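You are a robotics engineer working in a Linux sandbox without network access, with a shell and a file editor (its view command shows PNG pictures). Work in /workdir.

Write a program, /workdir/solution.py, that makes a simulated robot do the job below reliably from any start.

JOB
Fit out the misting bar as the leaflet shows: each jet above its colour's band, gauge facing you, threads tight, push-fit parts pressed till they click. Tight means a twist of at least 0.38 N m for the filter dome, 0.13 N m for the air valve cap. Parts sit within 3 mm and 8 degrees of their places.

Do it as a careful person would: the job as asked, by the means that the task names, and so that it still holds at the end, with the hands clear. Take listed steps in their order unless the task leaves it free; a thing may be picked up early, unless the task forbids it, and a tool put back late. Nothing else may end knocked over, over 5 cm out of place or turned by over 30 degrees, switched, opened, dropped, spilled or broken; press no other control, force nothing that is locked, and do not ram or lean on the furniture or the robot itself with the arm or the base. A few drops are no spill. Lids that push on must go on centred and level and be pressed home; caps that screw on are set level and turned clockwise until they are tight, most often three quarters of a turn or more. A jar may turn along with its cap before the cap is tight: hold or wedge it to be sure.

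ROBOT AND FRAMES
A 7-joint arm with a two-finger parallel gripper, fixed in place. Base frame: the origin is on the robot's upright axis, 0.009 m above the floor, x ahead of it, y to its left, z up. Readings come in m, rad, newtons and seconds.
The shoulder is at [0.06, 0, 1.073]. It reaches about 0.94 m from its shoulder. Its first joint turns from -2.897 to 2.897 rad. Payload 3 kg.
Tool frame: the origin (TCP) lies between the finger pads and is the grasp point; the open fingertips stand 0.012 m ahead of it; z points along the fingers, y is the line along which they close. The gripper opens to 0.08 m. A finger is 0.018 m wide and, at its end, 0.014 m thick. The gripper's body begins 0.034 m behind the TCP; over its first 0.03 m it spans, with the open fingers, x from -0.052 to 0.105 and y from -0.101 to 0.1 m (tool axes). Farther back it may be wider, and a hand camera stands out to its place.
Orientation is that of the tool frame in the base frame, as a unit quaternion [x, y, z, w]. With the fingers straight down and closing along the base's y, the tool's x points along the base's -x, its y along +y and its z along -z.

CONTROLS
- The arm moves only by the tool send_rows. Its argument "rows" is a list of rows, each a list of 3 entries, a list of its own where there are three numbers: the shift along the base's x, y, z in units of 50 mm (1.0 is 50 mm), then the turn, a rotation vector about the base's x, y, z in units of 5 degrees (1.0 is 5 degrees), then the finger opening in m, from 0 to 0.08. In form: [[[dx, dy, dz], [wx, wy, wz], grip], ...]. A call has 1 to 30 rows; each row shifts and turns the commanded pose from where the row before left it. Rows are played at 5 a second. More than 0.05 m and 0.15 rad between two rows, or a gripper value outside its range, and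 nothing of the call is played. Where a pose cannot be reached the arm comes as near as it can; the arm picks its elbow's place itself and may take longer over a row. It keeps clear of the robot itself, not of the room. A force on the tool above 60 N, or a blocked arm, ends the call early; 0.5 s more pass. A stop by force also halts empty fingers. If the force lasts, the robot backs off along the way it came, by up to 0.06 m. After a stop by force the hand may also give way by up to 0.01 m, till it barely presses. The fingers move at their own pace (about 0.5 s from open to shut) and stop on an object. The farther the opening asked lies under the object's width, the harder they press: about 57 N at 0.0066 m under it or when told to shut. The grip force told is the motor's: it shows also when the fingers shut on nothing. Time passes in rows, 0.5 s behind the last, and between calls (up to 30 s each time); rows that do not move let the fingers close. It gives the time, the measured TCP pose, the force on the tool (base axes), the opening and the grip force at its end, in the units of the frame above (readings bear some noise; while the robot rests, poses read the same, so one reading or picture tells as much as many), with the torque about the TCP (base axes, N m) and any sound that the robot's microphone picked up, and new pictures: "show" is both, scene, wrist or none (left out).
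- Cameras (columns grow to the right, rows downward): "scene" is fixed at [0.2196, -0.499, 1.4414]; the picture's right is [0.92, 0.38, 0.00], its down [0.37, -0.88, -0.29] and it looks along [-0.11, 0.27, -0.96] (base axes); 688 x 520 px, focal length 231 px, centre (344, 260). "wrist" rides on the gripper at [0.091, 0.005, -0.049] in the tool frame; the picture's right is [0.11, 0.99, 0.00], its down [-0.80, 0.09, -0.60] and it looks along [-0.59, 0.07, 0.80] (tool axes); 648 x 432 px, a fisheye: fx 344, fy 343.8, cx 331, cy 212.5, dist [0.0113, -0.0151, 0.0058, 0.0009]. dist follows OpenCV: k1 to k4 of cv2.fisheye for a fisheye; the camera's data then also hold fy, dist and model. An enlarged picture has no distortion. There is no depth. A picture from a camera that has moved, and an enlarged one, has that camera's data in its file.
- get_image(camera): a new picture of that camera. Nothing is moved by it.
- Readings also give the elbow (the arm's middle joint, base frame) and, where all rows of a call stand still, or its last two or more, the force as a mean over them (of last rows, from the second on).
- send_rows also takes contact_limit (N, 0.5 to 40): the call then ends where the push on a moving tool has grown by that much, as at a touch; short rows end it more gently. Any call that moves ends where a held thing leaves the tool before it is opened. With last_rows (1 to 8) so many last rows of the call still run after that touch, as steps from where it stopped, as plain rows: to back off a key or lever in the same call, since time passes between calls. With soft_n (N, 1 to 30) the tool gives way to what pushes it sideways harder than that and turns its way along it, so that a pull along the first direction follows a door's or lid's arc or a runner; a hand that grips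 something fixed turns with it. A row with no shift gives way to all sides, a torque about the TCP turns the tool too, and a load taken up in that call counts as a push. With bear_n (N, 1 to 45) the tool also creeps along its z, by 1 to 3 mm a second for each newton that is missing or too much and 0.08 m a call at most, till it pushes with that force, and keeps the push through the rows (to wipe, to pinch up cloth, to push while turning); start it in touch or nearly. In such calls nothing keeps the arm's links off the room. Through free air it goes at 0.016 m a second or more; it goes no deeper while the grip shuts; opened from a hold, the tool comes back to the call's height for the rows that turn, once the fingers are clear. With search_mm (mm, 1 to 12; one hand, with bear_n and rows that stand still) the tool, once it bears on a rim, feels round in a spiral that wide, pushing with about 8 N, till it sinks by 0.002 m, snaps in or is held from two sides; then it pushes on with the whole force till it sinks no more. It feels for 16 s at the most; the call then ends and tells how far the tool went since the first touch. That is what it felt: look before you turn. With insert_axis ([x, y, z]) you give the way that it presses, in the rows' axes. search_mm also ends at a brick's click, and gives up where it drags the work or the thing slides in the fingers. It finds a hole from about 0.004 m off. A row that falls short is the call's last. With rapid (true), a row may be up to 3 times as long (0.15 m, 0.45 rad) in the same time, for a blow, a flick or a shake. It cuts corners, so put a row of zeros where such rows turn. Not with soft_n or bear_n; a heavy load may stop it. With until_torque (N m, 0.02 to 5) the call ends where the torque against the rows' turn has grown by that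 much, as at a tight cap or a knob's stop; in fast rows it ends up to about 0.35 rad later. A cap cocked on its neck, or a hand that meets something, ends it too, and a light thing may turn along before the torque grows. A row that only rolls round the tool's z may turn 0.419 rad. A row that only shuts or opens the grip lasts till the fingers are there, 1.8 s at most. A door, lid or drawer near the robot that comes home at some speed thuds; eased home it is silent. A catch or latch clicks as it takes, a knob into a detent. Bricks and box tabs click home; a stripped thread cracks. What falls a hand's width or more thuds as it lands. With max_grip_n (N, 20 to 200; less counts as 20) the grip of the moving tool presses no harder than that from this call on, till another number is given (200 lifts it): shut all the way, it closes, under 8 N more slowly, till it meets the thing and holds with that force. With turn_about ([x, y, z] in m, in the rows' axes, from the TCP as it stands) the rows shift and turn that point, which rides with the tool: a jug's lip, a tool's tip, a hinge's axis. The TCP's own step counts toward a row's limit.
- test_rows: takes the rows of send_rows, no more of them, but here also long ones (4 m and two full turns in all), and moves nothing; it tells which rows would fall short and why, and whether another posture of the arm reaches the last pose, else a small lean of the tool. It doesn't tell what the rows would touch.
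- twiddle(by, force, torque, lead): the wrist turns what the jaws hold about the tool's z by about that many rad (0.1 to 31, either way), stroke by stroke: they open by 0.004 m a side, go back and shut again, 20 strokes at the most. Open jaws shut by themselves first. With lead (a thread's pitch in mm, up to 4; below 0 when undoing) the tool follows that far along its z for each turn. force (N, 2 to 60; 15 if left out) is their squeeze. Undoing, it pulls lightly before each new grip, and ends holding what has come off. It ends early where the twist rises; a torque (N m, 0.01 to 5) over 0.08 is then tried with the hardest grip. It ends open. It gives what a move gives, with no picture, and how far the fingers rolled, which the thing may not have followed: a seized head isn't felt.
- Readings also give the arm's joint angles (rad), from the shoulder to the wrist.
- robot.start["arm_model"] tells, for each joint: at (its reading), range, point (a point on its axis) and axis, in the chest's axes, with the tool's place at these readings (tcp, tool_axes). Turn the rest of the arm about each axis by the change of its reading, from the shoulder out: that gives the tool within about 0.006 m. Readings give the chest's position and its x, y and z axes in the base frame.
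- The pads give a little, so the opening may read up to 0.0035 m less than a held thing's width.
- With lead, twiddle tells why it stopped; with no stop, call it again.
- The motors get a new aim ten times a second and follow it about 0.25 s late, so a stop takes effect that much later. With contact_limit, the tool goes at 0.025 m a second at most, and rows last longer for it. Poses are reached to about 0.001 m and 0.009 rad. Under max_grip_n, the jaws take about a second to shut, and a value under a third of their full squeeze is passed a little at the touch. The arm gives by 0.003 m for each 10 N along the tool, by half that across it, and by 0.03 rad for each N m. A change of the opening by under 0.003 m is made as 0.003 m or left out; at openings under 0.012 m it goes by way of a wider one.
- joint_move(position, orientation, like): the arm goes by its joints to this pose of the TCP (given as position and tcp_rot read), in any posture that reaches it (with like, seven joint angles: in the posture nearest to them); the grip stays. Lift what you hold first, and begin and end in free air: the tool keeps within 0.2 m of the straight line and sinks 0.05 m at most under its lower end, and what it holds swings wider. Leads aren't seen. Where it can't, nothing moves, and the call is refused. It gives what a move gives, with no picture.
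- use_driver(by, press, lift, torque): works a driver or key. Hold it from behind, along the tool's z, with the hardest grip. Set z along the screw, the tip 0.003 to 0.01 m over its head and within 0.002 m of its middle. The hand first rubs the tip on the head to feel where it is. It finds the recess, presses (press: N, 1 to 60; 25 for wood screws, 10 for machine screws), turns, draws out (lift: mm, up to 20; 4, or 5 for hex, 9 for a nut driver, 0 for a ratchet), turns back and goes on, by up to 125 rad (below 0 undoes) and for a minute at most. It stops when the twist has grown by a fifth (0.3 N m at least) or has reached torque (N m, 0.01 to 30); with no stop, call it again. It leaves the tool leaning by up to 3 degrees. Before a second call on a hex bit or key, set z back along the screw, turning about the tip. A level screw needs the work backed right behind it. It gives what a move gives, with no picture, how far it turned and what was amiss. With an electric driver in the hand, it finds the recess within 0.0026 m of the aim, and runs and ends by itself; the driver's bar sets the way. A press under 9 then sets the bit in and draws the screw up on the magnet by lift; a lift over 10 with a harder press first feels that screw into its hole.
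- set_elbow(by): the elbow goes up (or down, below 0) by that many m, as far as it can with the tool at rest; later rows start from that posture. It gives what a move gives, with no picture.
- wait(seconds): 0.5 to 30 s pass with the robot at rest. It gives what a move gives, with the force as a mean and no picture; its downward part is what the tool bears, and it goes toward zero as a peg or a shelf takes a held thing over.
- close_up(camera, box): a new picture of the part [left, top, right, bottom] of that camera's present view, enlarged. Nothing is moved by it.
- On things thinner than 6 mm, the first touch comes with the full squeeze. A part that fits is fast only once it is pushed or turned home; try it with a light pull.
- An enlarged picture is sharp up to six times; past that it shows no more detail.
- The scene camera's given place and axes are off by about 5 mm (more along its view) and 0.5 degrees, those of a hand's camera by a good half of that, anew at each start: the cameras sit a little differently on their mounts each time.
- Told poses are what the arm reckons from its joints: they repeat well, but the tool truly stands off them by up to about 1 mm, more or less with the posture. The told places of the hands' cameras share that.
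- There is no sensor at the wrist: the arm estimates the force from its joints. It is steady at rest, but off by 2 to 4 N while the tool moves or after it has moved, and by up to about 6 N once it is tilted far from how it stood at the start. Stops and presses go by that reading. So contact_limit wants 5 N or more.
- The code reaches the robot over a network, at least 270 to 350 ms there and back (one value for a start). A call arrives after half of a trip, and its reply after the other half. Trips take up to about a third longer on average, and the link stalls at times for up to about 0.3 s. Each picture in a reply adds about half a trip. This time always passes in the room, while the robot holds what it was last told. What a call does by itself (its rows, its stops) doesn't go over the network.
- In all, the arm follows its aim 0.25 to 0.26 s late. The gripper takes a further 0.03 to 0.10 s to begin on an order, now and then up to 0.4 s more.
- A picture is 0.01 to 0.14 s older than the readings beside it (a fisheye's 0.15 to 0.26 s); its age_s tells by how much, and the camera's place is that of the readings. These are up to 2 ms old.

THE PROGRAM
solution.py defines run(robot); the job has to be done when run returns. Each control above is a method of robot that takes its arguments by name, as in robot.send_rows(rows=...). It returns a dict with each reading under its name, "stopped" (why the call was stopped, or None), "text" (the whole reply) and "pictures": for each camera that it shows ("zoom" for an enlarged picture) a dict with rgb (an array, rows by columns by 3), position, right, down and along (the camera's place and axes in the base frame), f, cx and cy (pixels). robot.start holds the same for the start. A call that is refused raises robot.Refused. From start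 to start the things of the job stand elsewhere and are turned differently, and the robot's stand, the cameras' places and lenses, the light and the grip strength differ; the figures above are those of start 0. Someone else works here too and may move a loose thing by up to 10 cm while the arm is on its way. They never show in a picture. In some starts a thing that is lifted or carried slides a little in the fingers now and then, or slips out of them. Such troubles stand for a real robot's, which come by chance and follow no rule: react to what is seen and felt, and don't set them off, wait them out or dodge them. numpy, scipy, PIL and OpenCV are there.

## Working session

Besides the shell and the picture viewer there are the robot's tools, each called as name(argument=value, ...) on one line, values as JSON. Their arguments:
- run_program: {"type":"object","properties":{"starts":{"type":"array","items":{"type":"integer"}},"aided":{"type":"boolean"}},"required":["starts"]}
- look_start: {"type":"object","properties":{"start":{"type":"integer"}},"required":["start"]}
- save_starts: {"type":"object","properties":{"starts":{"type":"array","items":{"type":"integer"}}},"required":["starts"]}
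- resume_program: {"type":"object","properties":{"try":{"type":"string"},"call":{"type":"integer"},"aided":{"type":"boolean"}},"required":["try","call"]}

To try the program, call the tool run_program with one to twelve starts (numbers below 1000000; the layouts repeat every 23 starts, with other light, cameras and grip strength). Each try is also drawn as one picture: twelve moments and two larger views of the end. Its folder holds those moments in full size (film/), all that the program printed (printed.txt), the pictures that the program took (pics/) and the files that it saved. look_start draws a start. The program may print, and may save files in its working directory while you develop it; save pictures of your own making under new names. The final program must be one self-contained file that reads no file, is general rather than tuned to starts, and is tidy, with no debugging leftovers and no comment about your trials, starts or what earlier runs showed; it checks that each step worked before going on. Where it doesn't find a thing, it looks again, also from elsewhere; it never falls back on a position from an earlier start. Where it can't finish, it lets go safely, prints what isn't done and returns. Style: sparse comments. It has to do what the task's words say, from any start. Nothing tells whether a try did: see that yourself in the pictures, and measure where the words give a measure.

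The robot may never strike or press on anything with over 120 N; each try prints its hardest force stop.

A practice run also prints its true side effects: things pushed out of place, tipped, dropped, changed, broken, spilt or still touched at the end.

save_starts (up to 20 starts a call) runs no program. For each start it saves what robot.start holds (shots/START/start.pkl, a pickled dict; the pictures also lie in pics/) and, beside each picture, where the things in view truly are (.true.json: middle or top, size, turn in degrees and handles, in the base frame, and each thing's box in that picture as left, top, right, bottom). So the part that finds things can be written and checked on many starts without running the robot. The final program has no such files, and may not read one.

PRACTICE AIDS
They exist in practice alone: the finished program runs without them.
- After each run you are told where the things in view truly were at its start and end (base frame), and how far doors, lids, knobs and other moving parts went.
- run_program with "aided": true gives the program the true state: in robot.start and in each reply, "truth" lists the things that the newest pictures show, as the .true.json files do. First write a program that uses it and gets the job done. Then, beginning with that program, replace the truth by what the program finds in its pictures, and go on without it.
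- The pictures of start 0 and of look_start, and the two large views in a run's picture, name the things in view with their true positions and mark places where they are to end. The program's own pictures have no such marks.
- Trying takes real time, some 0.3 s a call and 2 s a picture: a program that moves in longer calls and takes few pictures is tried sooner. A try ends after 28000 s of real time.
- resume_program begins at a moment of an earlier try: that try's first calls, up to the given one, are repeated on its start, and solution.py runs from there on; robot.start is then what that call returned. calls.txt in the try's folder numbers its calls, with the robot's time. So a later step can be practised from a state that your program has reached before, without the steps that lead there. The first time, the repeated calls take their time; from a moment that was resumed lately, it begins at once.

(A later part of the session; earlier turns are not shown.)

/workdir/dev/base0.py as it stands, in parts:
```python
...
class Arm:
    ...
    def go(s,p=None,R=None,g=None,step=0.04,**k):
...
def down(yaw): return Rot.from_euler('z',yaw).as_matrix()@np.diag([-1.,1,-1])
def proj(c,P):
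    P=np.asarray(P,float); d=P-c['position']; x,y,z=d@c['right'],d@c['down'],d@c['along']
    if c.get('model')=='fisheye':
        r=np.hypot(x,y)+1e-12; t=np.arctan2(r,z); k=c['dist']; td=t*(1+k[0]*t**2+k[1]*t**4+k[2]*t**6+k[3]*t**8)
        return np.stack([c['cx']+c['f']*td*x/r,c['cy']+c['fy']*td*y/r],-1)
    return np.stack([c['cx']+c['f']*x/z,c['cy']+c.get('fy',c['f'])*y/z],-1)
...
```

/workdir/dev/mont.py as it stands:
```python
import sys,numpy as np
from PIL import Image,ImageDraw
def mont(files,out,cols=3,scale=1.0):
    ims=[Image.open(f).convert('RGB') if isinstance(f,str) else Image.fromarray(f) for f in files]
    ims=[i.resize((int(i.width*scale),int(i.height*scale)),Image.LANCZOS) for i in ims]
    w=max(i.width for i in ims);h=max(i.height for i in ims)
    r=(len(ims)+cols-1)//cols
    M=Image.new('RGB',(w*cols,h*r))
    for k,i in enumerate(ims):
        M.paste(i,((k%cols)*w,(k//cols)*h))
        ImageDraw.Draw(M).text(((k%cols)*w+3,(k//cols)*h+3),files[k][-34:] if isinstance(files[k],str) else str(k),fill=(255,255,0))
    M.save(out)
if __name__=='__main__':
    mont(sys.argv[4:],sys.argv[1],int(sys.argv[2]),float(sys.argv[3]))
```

View /tmp/m.png

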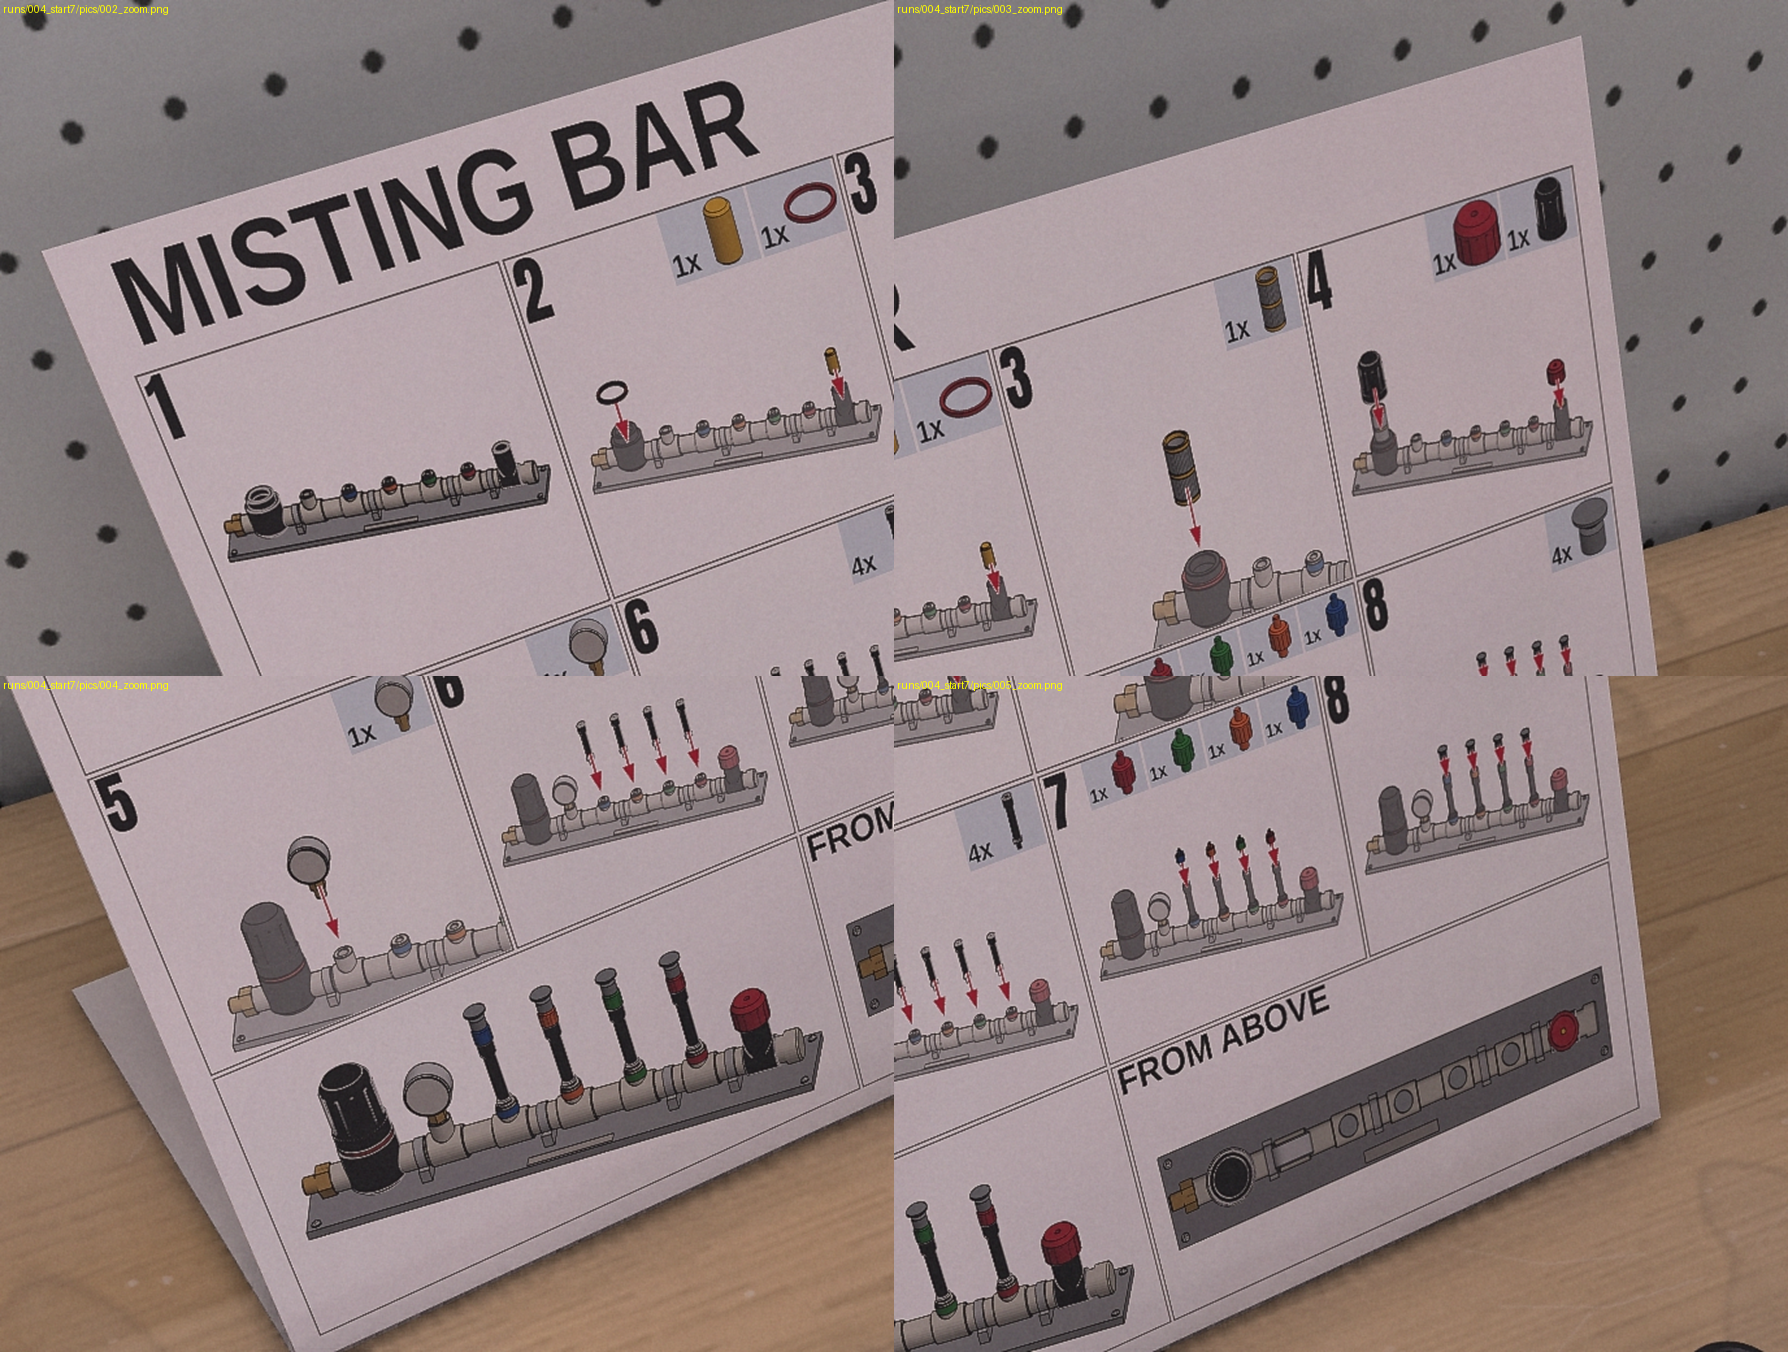

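View /tmp/m2.png

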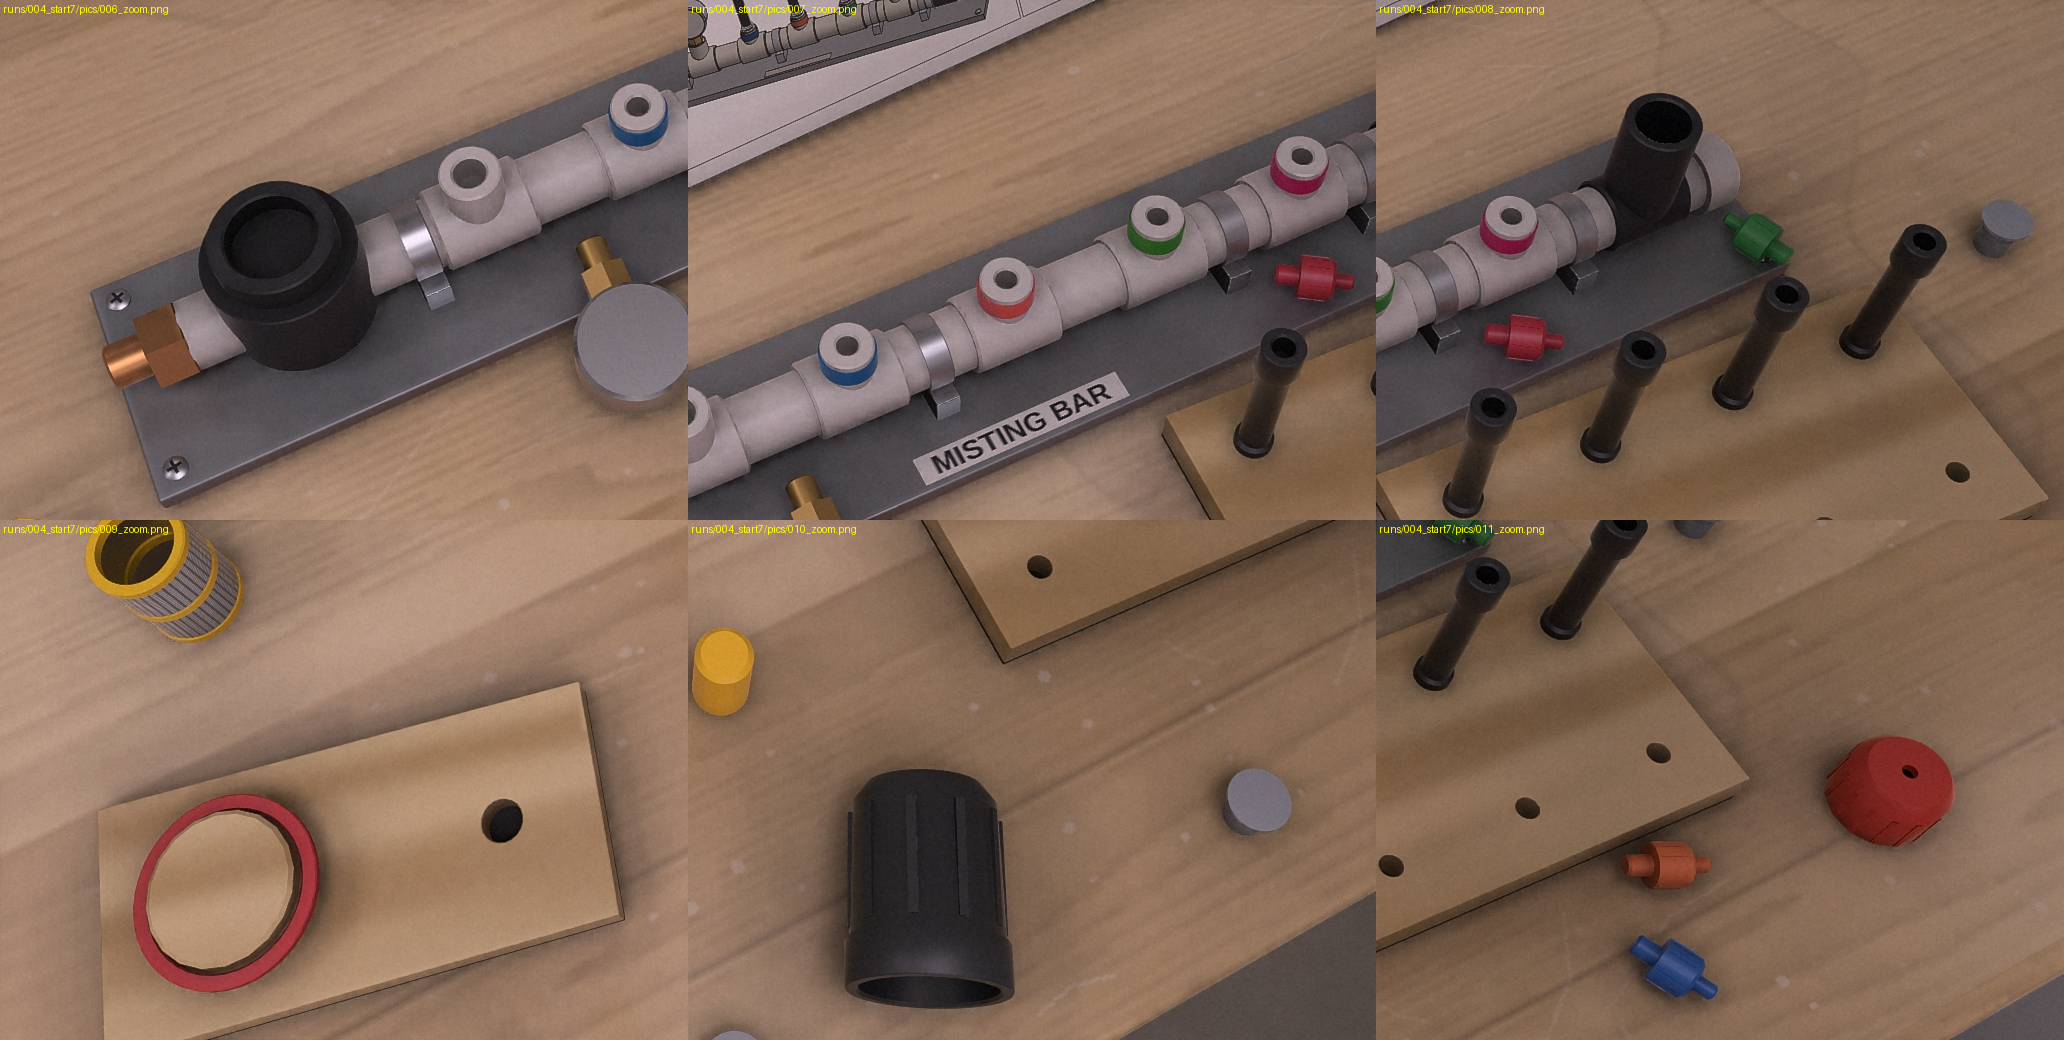

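View /workdir/runs/004_start7/film.png

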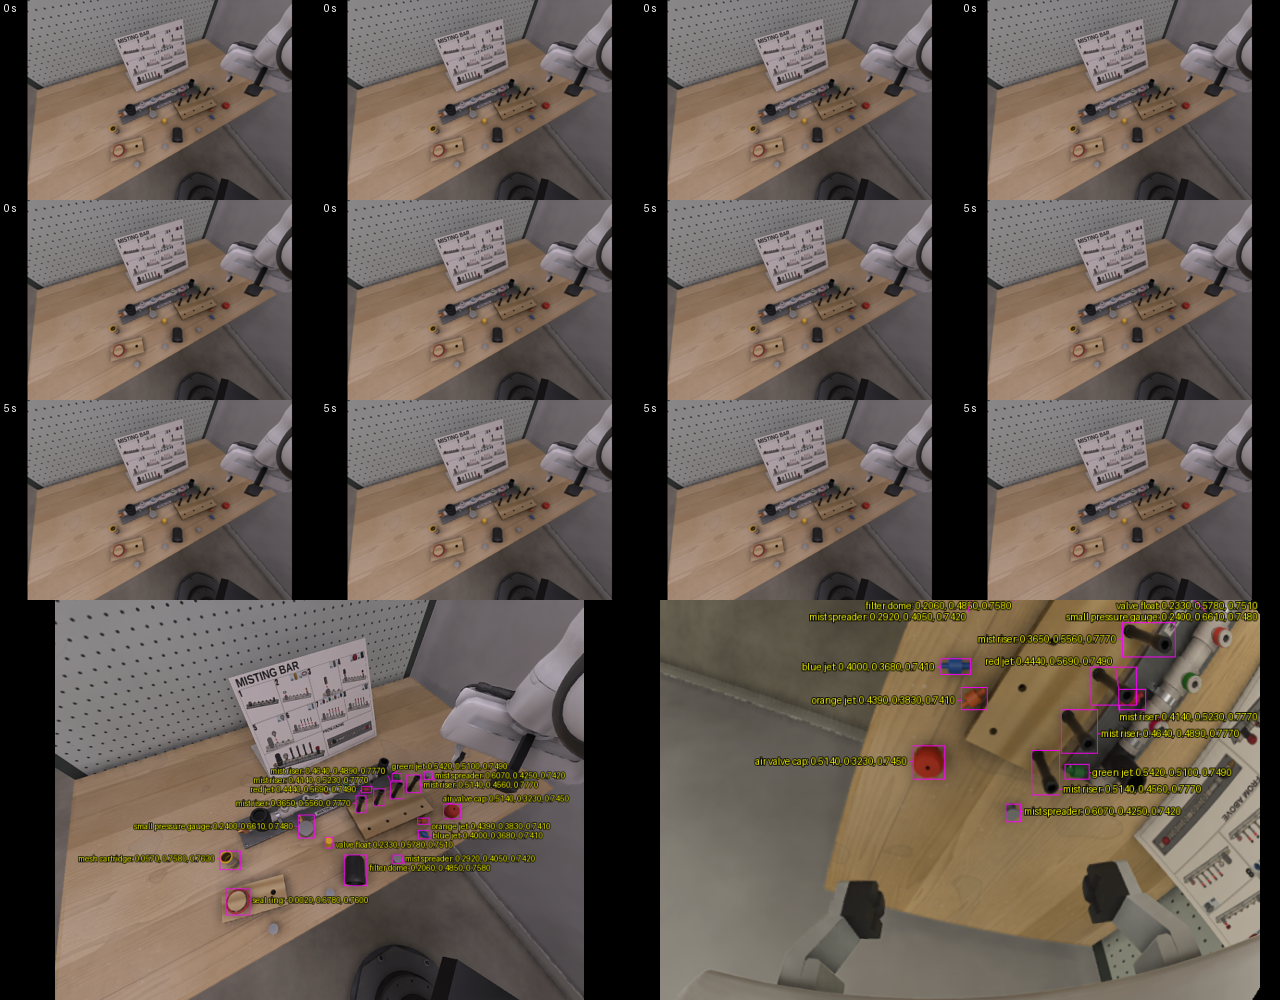

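```bash
cd /workdir
cat >> dev/base0.py <<'E'
def ray(c,uv):
    uv=np.asarray(uv,float); x=(uv[...,0]-c['cx'])/c['f']; y=(uv[...,1]-c['cy'])/c.get('fy',c['f'])
    if c.get('model')=='fisheye':
        td=np.hypot(x,y)+1e-12; t=td.copy(); k=c['dist']
        for _ in range(8): t=td/(1+k[0]*t**2+k[1]*t**4+k[2]*t**6+k[3]*t**8)
        x,y,z=x/td*np.sin(t),y/td*np.sin(t),np.cos(t)
    else: z=np.ones_like(x)
    d=np.stack([x,y,z],-1)@np.array([c['right'],c['down'],c['along']]); return d/np.linalg.norm(d,axis=-1,keepdims=True)
def onz(c,uv,z):
    d=ray(c,uv); p=np.asarray(c['position']); return p+d*((z-p[2])/d[...,2:])
def wcam(A):
    w=dict(A.r.start['pictures']['wrist']) if 'wrist' in A.r.start['pictures'] else None
    C=A.R@A.camR; w.update(position=A.p+A.R@A.camp,right=C[:,0],down=C[:,1],along=C[:,2]); return w
def zoom(A,P,half,cam='wrist'):
    c=wcam(A) if cam=='wrist' else A.r.start['pictures']['scene']
    H,W=c['rgb'].shape[:2]
    u,v=proj(c,P); h=max(H/12,c['f']*half/np.linalg.norm(np.asarray(P)-c['position'])); w=h*W/H
    u=np.clip(u,w,W-w); v=np.clip(v,h,H-h)
    o=A.r.close_up(camera=cam,box=[int(u-w),int(v-h),int(u+w),int(v+h)])
    return o['pictures']['zoom']
E
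python3 - <<'E'
import sys,json; sys.path.insert(0,'dev')
from base0 import *
def L(n): return {k:np.array(v) if isinstance(v,list) else v for k,v in json.load(open(f'runs/004_start7/pics/{n:03d}_zoom.json')).items()}
for n,uv,z in [(6,(270,238),.80),(6,(469,174),.79),(6,(637,105),.79),(7,(1005-688,279),.79),(7,(1157-688,216),.79),(7,(1302-688,156),.79),(8,(1663-1376,122),.82)]:
    p=onz(L(n),uv,z); print(p,np.hypot(p[0]-.06,p[1]))
E
```

```text
[0.1794 0.7713 0.8   ] 0.7804618501352529
[0.2385 0.7354 0.79  ] 0.7567391605164907
[0.2933 0.7026 0.79  ] 0.7403143675990032
[0.3477 0.6701 0.79  ] 0.729273609963218
[0.4026 0.6376 0.79  ] 0.7237785679493204
[0.4573 0.6051 0.79  ] 0.7238342655229467
[0.5036 0.5715 0.82  ] 0.7234914608753179
```

```bash
cd /workdir; cat > dev/e2.py <<'E'
import time
def run(robot):
    A=Arm(robot)
    t0=time.time()
    # hand seen from the side by the scene camera
    sc=robot.start['pictures']['scene']
    o=A.go([0.38,0.50,1.10],down(np.radians(90)))
    print(o['text']); print(o.keys())
    zoom(A,A.p+[0,0,0.05],0.11,'scene')
    T=[([0.1794,0.7713,0.79],.045),([0.265,0.72,0.78],.045),([0.5036,0.5715,0.79],.05),([0.24,0.661,0.748],.045),([0.365,0.556,0.777],.05),([0.4,0.368,0.741],.02),([0.292,0.405,0.742],.02),([0.514,0.323,0.745],.03),([0.206,0.485,0.758],.05),([-0.002,0.678,0.76],.04),([0.057,0.758,0.763],.04),([0.233,0.578,0.751],.03)]
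    for P,h in T:
        P=np.array(P); az=np.arctan2(P[1],P[0]-.06)
        for back,up in((0.12,0.13),(-0.03,0.17)):
            p=P-back*np.array([np.cos(az),np.sin(az),0]); p[2]=0.732+up
            o=A.go(p,down(az)); print(A.p-p,A.q,time.time()-t0)
            zoom(A,P,h)
    print(o['text'])
    print(robot.test_rows(rows=[[[10,10,0],[0,0,0],0.08]]))
E
cat dev/base0.py dev/e2.py > solution.py
```

```text
(no output)
```

run_program(starts=[7])

```text
start 7: the program ran to its end; ended at 69 s after 51 calls; force stops 0; side effects: none; picture: runs/005_start7/film.png
truly, at the start (base frame, m): seal ring middle [-0.002, 0.678, 0.76], turned -56.0 degrees; valve float middle [0.233, 0.578, 0.751], turned -162.0 degrees; mesh cartridge middle [0.057, 0.758, 0.763], turned 35.0 degrees; filter dome middle [0.206, 0.485, 0.758], turned 119.0 degrees; air valve cap middle [0.514, 0.323, 0.745], turned 36.0 degrees; small pressure gauge middle [0.24, 0.661, 0.748], turned -33.0 degrees; mist riser middle [0.365, 0.556, 0.777], turned 63.0 degrees; mist riser middle [0.414, 0.523, 0.777], turned -44.0 degrees; mist riser middle [0.464, 0.489, 0.777], turned -176.0 degrees; mist riser middle [0.514, 0.456, 0.777], turned 96.0 degrees; blue jet middle [0.4, 0.368, 0.741], turned 83.0 degrees; orange jet middle [0.439, 0.383, 0.741], turned 123.0 degrees; green jet middle [0.542, 0.51, 0.749], turned -102.0 degrees; red jet middle [0.444, 0.569, 0.749], turned 115.0 degrees; mist spreader middle [0.607, 0.425, 0.742], turned 85.0 degrees; mist spreader middle [0.292, 0.405, 0.742], turned -153.0 degrees
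truly, at the end (base frame, m): seal ring middle [-0.002, 0.678, 0.76], turned -56.0 degrees; valve float middle [0.233, 0.578, 0.751], turned -162.0 degrees; mesh cartridge middle [0.057, 0.758, 0.763], turned 35.0 degrees; filter dome middle [0.206, 0.485, 0.758], turned 119.0 degrees; small pressure gauge middle [0.24, 0.661, 0.748], turned -33.0 degrees; mist riser middle [0.365, 0.556, 0.777], turned 63.0 degrees; mist riser middle [0.414, 0.523, 0.777], turned -44.0 degrees; mist riser middle [0.464, 0.489, 0.777], turned -176.0 degrees; mist riser middle [0.514, 0.456, 0.777], turned 96.0 degrees; blue jet middle [0.4, 0.368, 0.741], turned 83.0 degrees; orange jet middle [0.439, 0.383, 0.741], turned 123.0 degrees; green jet middle [0.542, 0.51, 0.749], turned -102.0 degrees; red jet middle [0.444, 0.569, 0.749], turned 115.0 degrees; mist spreader middle [0.607, 0.425, 0.742], turned 85.0 degrees; mist spreader middle [0.292, 0.405, 0.742], turned -153.0 degrees; mist spreader middle [-0.002, 0.577, 0.742], turned 101.0 degrees
 -0.185] 15.295315027236938
[-0.0001  0.0002  0.    ] [ 1.728  0.403 -0.415  2.164  0.274  0.618 -0.185] 17.600301027297974
[0.     0.0002 0.0006] [ 1.599  0.735 -0.377  1.478  0.298  0.988 -0.157] 19.680326461791992
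[-0.0006 -0.0007 -0.0005] [ 1.637  0.302 -0.545  2.347  0.305  0.552 -0.22 ] 21.852917432785034
[0.0009 0.0015 0.0009] [ 1.501  0.611 -0.496  1.728  0.356  0.899 -0.218] 23.86065363883972
[-0.0003 -0.001  -0.0002] [ 1.566 -0.056 -0.764  2.791 -0.105  0.394  0.077] 26.178785800933838
[ 0.001  -0.0007 -0.0001] [ 1.545  0.274 -0.714  2.281  0.29   0.667 -0.202] 28.321313619613647
[-0.0006  0.0015  0.0003] [ 1.62  -0.147 -0.625  2.887 -0.225  0.384  0.164] 30.61921739578247
[-0.0002 -0.0008 -0.0006] [ 1.735  0.161 -0.675  2.407  0.178  0.618 -0.133] 34.596800088882446
[ 0.0005  0.0011 -0.0004] [ 1.529  0.147 -0.867  2.601  0.236  0.459 -0.166] 36.777875900268555
[ 0.0001 -0.0007 -0.0003] [ 1.323  0.454 -0.731  2.063  0.431  0.78  -0.295] 39.044050455093384
[-0.0003 -0.0003  0.0001] [ 1.728 -0.031 -0.457  2.775 -0.037  0.394  0.028] 41.45510482788086
[ 0.0006 -0.      0.0005] [ 1.665  0.237 -0.386  2.264  0.148  0.663 -0.105] 43.43593120574951
[-0.0013 -0.0001 -0.0003] [ 1.899  0.37  -0.23   2.182  0.141  0.604 -0.094] 45.509713649749756
[ 0.0011  0.0005 -0.0002] [ 1.824  0.695 -0.206  1.506  0.159  0.96  -0.087] 47.28203988075256
[ 0.0001 -0.0002  0.0005] [ 1.778  0.548 -0.218  1.88   0.178  0.723 -0.117] 49.15899395942688
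[-0.0008 -0.0004  0.0007] [ 1.676  1.028 -0.192  0.911  0.175  1.22  -0.058] 50.95845699310303
[ 0.0001 -0.0009 -0.0006] [ 1.676  0.204 -0.377  2.459  0.15   0.494 -0.11 ] 53.34419655799866
[ 0.0002  0.0009 -0.0003] [ 1.616  0.494 -0.363  1.876  0.232  0.819 -0.147] 55.366718769073486
time: 68.1
position: [0.2418, 0.6076, 0.9017]
tcp_rot: [-0.597, 0.802, -0.002, -0.002]
ft_force: [-1.2, -0.4, 0.9]
torque: [-0.15, -0.06, -0.03]
gripper_width: 0.0799
grip_force: 0.0
joint angles: [1.616, 0.494, -0.363, 1.876, 0.232, 0.819, -0.147]
elbow: [0.079, 0.2191, 1.315]
joints allow a turn about the tool's z of: [2.618, -4.189]
chest position: [0.0001, 0.0, 1.0731]
chest axes: [[1.0, 0.0, 0.0], [0.0, 1.0, 0.0], [0.0, 0.0, 1.0]]
{'stopped': None, 'text': 'would fall short: row 1 (row 1: the arm is stretched; short by 0.518 m and 0.0 rad; no clear posture reaches the last pose from here)', 'would fall short': 'row 1 (row 1: the arm is stretched; short by 0.518 m and 0.0 rad; no clear posture reaches the last pose from here)', 'pictures': {}}
```

```bash
cd /workdir; head -22 runs/005_start7/printed.txt; F=$(ls runs/005_start7/pics/*zoom*.png); python3 dev/mont.py /tmp/m.png 3 1 $(echo "$F" | sed -n 1,12p); python3 dev/mont.py /tmp/m2.png 3 1 $(echo "$F" | sed -n 13,24p)
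```

```text
time: 3.3
position: [0.3801, 0.5003, 1.1002]
tcp_rot: [0.709, -0.705, 0.003, 0.001]
ft_force: [-0.4, -0.1, 0.6]
torque: [-0.14, 0.12, 0.01]
gripper_width: 0.0799
grip_force: 0.0
joint angles: [0.859, 0.122, 0.15, 1.84, -0.024, 1.183, -0.557]
elbow: [0.1289, 0.0991, 1.3771]
joints allow a turn about the tool's z of: [2.618, -3.142]
chest position: [-0.0, 0.0, 1.0731]
chest axes: [[1.0, 0.0, 0.0], [0.0, 1.0, 0.0], [0.0, 0.0, 1.0]]
dict_keys(['stopped', 'text', 'time', 'position', 'tcp_rot', 'ft_force', 'torque', 'gripper_width', 'grip_force', 'joint angles', 'elbow', "joints allow a turn about the tool's z of", 'chest position', 'chest axes', 'pictures'])
[ 0.0006  0.0006 -0.0001] [ 1.232  0.611  0.202  1.772 -0.159  0.773  0.099] 3.679898262023926
[-0.002  -0.0024 -0.0005] [ 1.515  1.278 -0.347  0.475  0.335  1.408 -0.068] 6.653692722320557
[ 0.002   0.001  -0.0001] [ 1.663  0.564 -0.394  1.897  0.307  0.744 -0.194] 9.029891967773438
[ 0.0004  0.0006 -0.0001] [ 1.489  0.993 -0.347  1.011  0.307  1.187 -0.12 ] 11.107614040374756
[-0.0002 -0.0001  0.0004] [ 1.417  0.524 -0.522  2.009  0.4    0.707 -0.267] 13.274705410003662
[ 0.     -0.0006 -0.0007] [ 1.222  0.902 -0.473  1.222  0.407  1.119 -0.185] 15.295315027236938
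[-0.0001  0.0002  0.    ] [ 1.728  0.403 -0.415  2.164  0.274  0.618 -0.185] 17.600301027297974
[0.     0.0002 0.0006] [ 1.599  0.735 -0.377  1.478  0.298  0.988 -0.157] 19.680326461791992
[-0.0006 -0.0007 -0.0005] [ 1.637  0.302 -0.545  2.347  0.305  0.552 -0.22 ] 21.852917432785034
```

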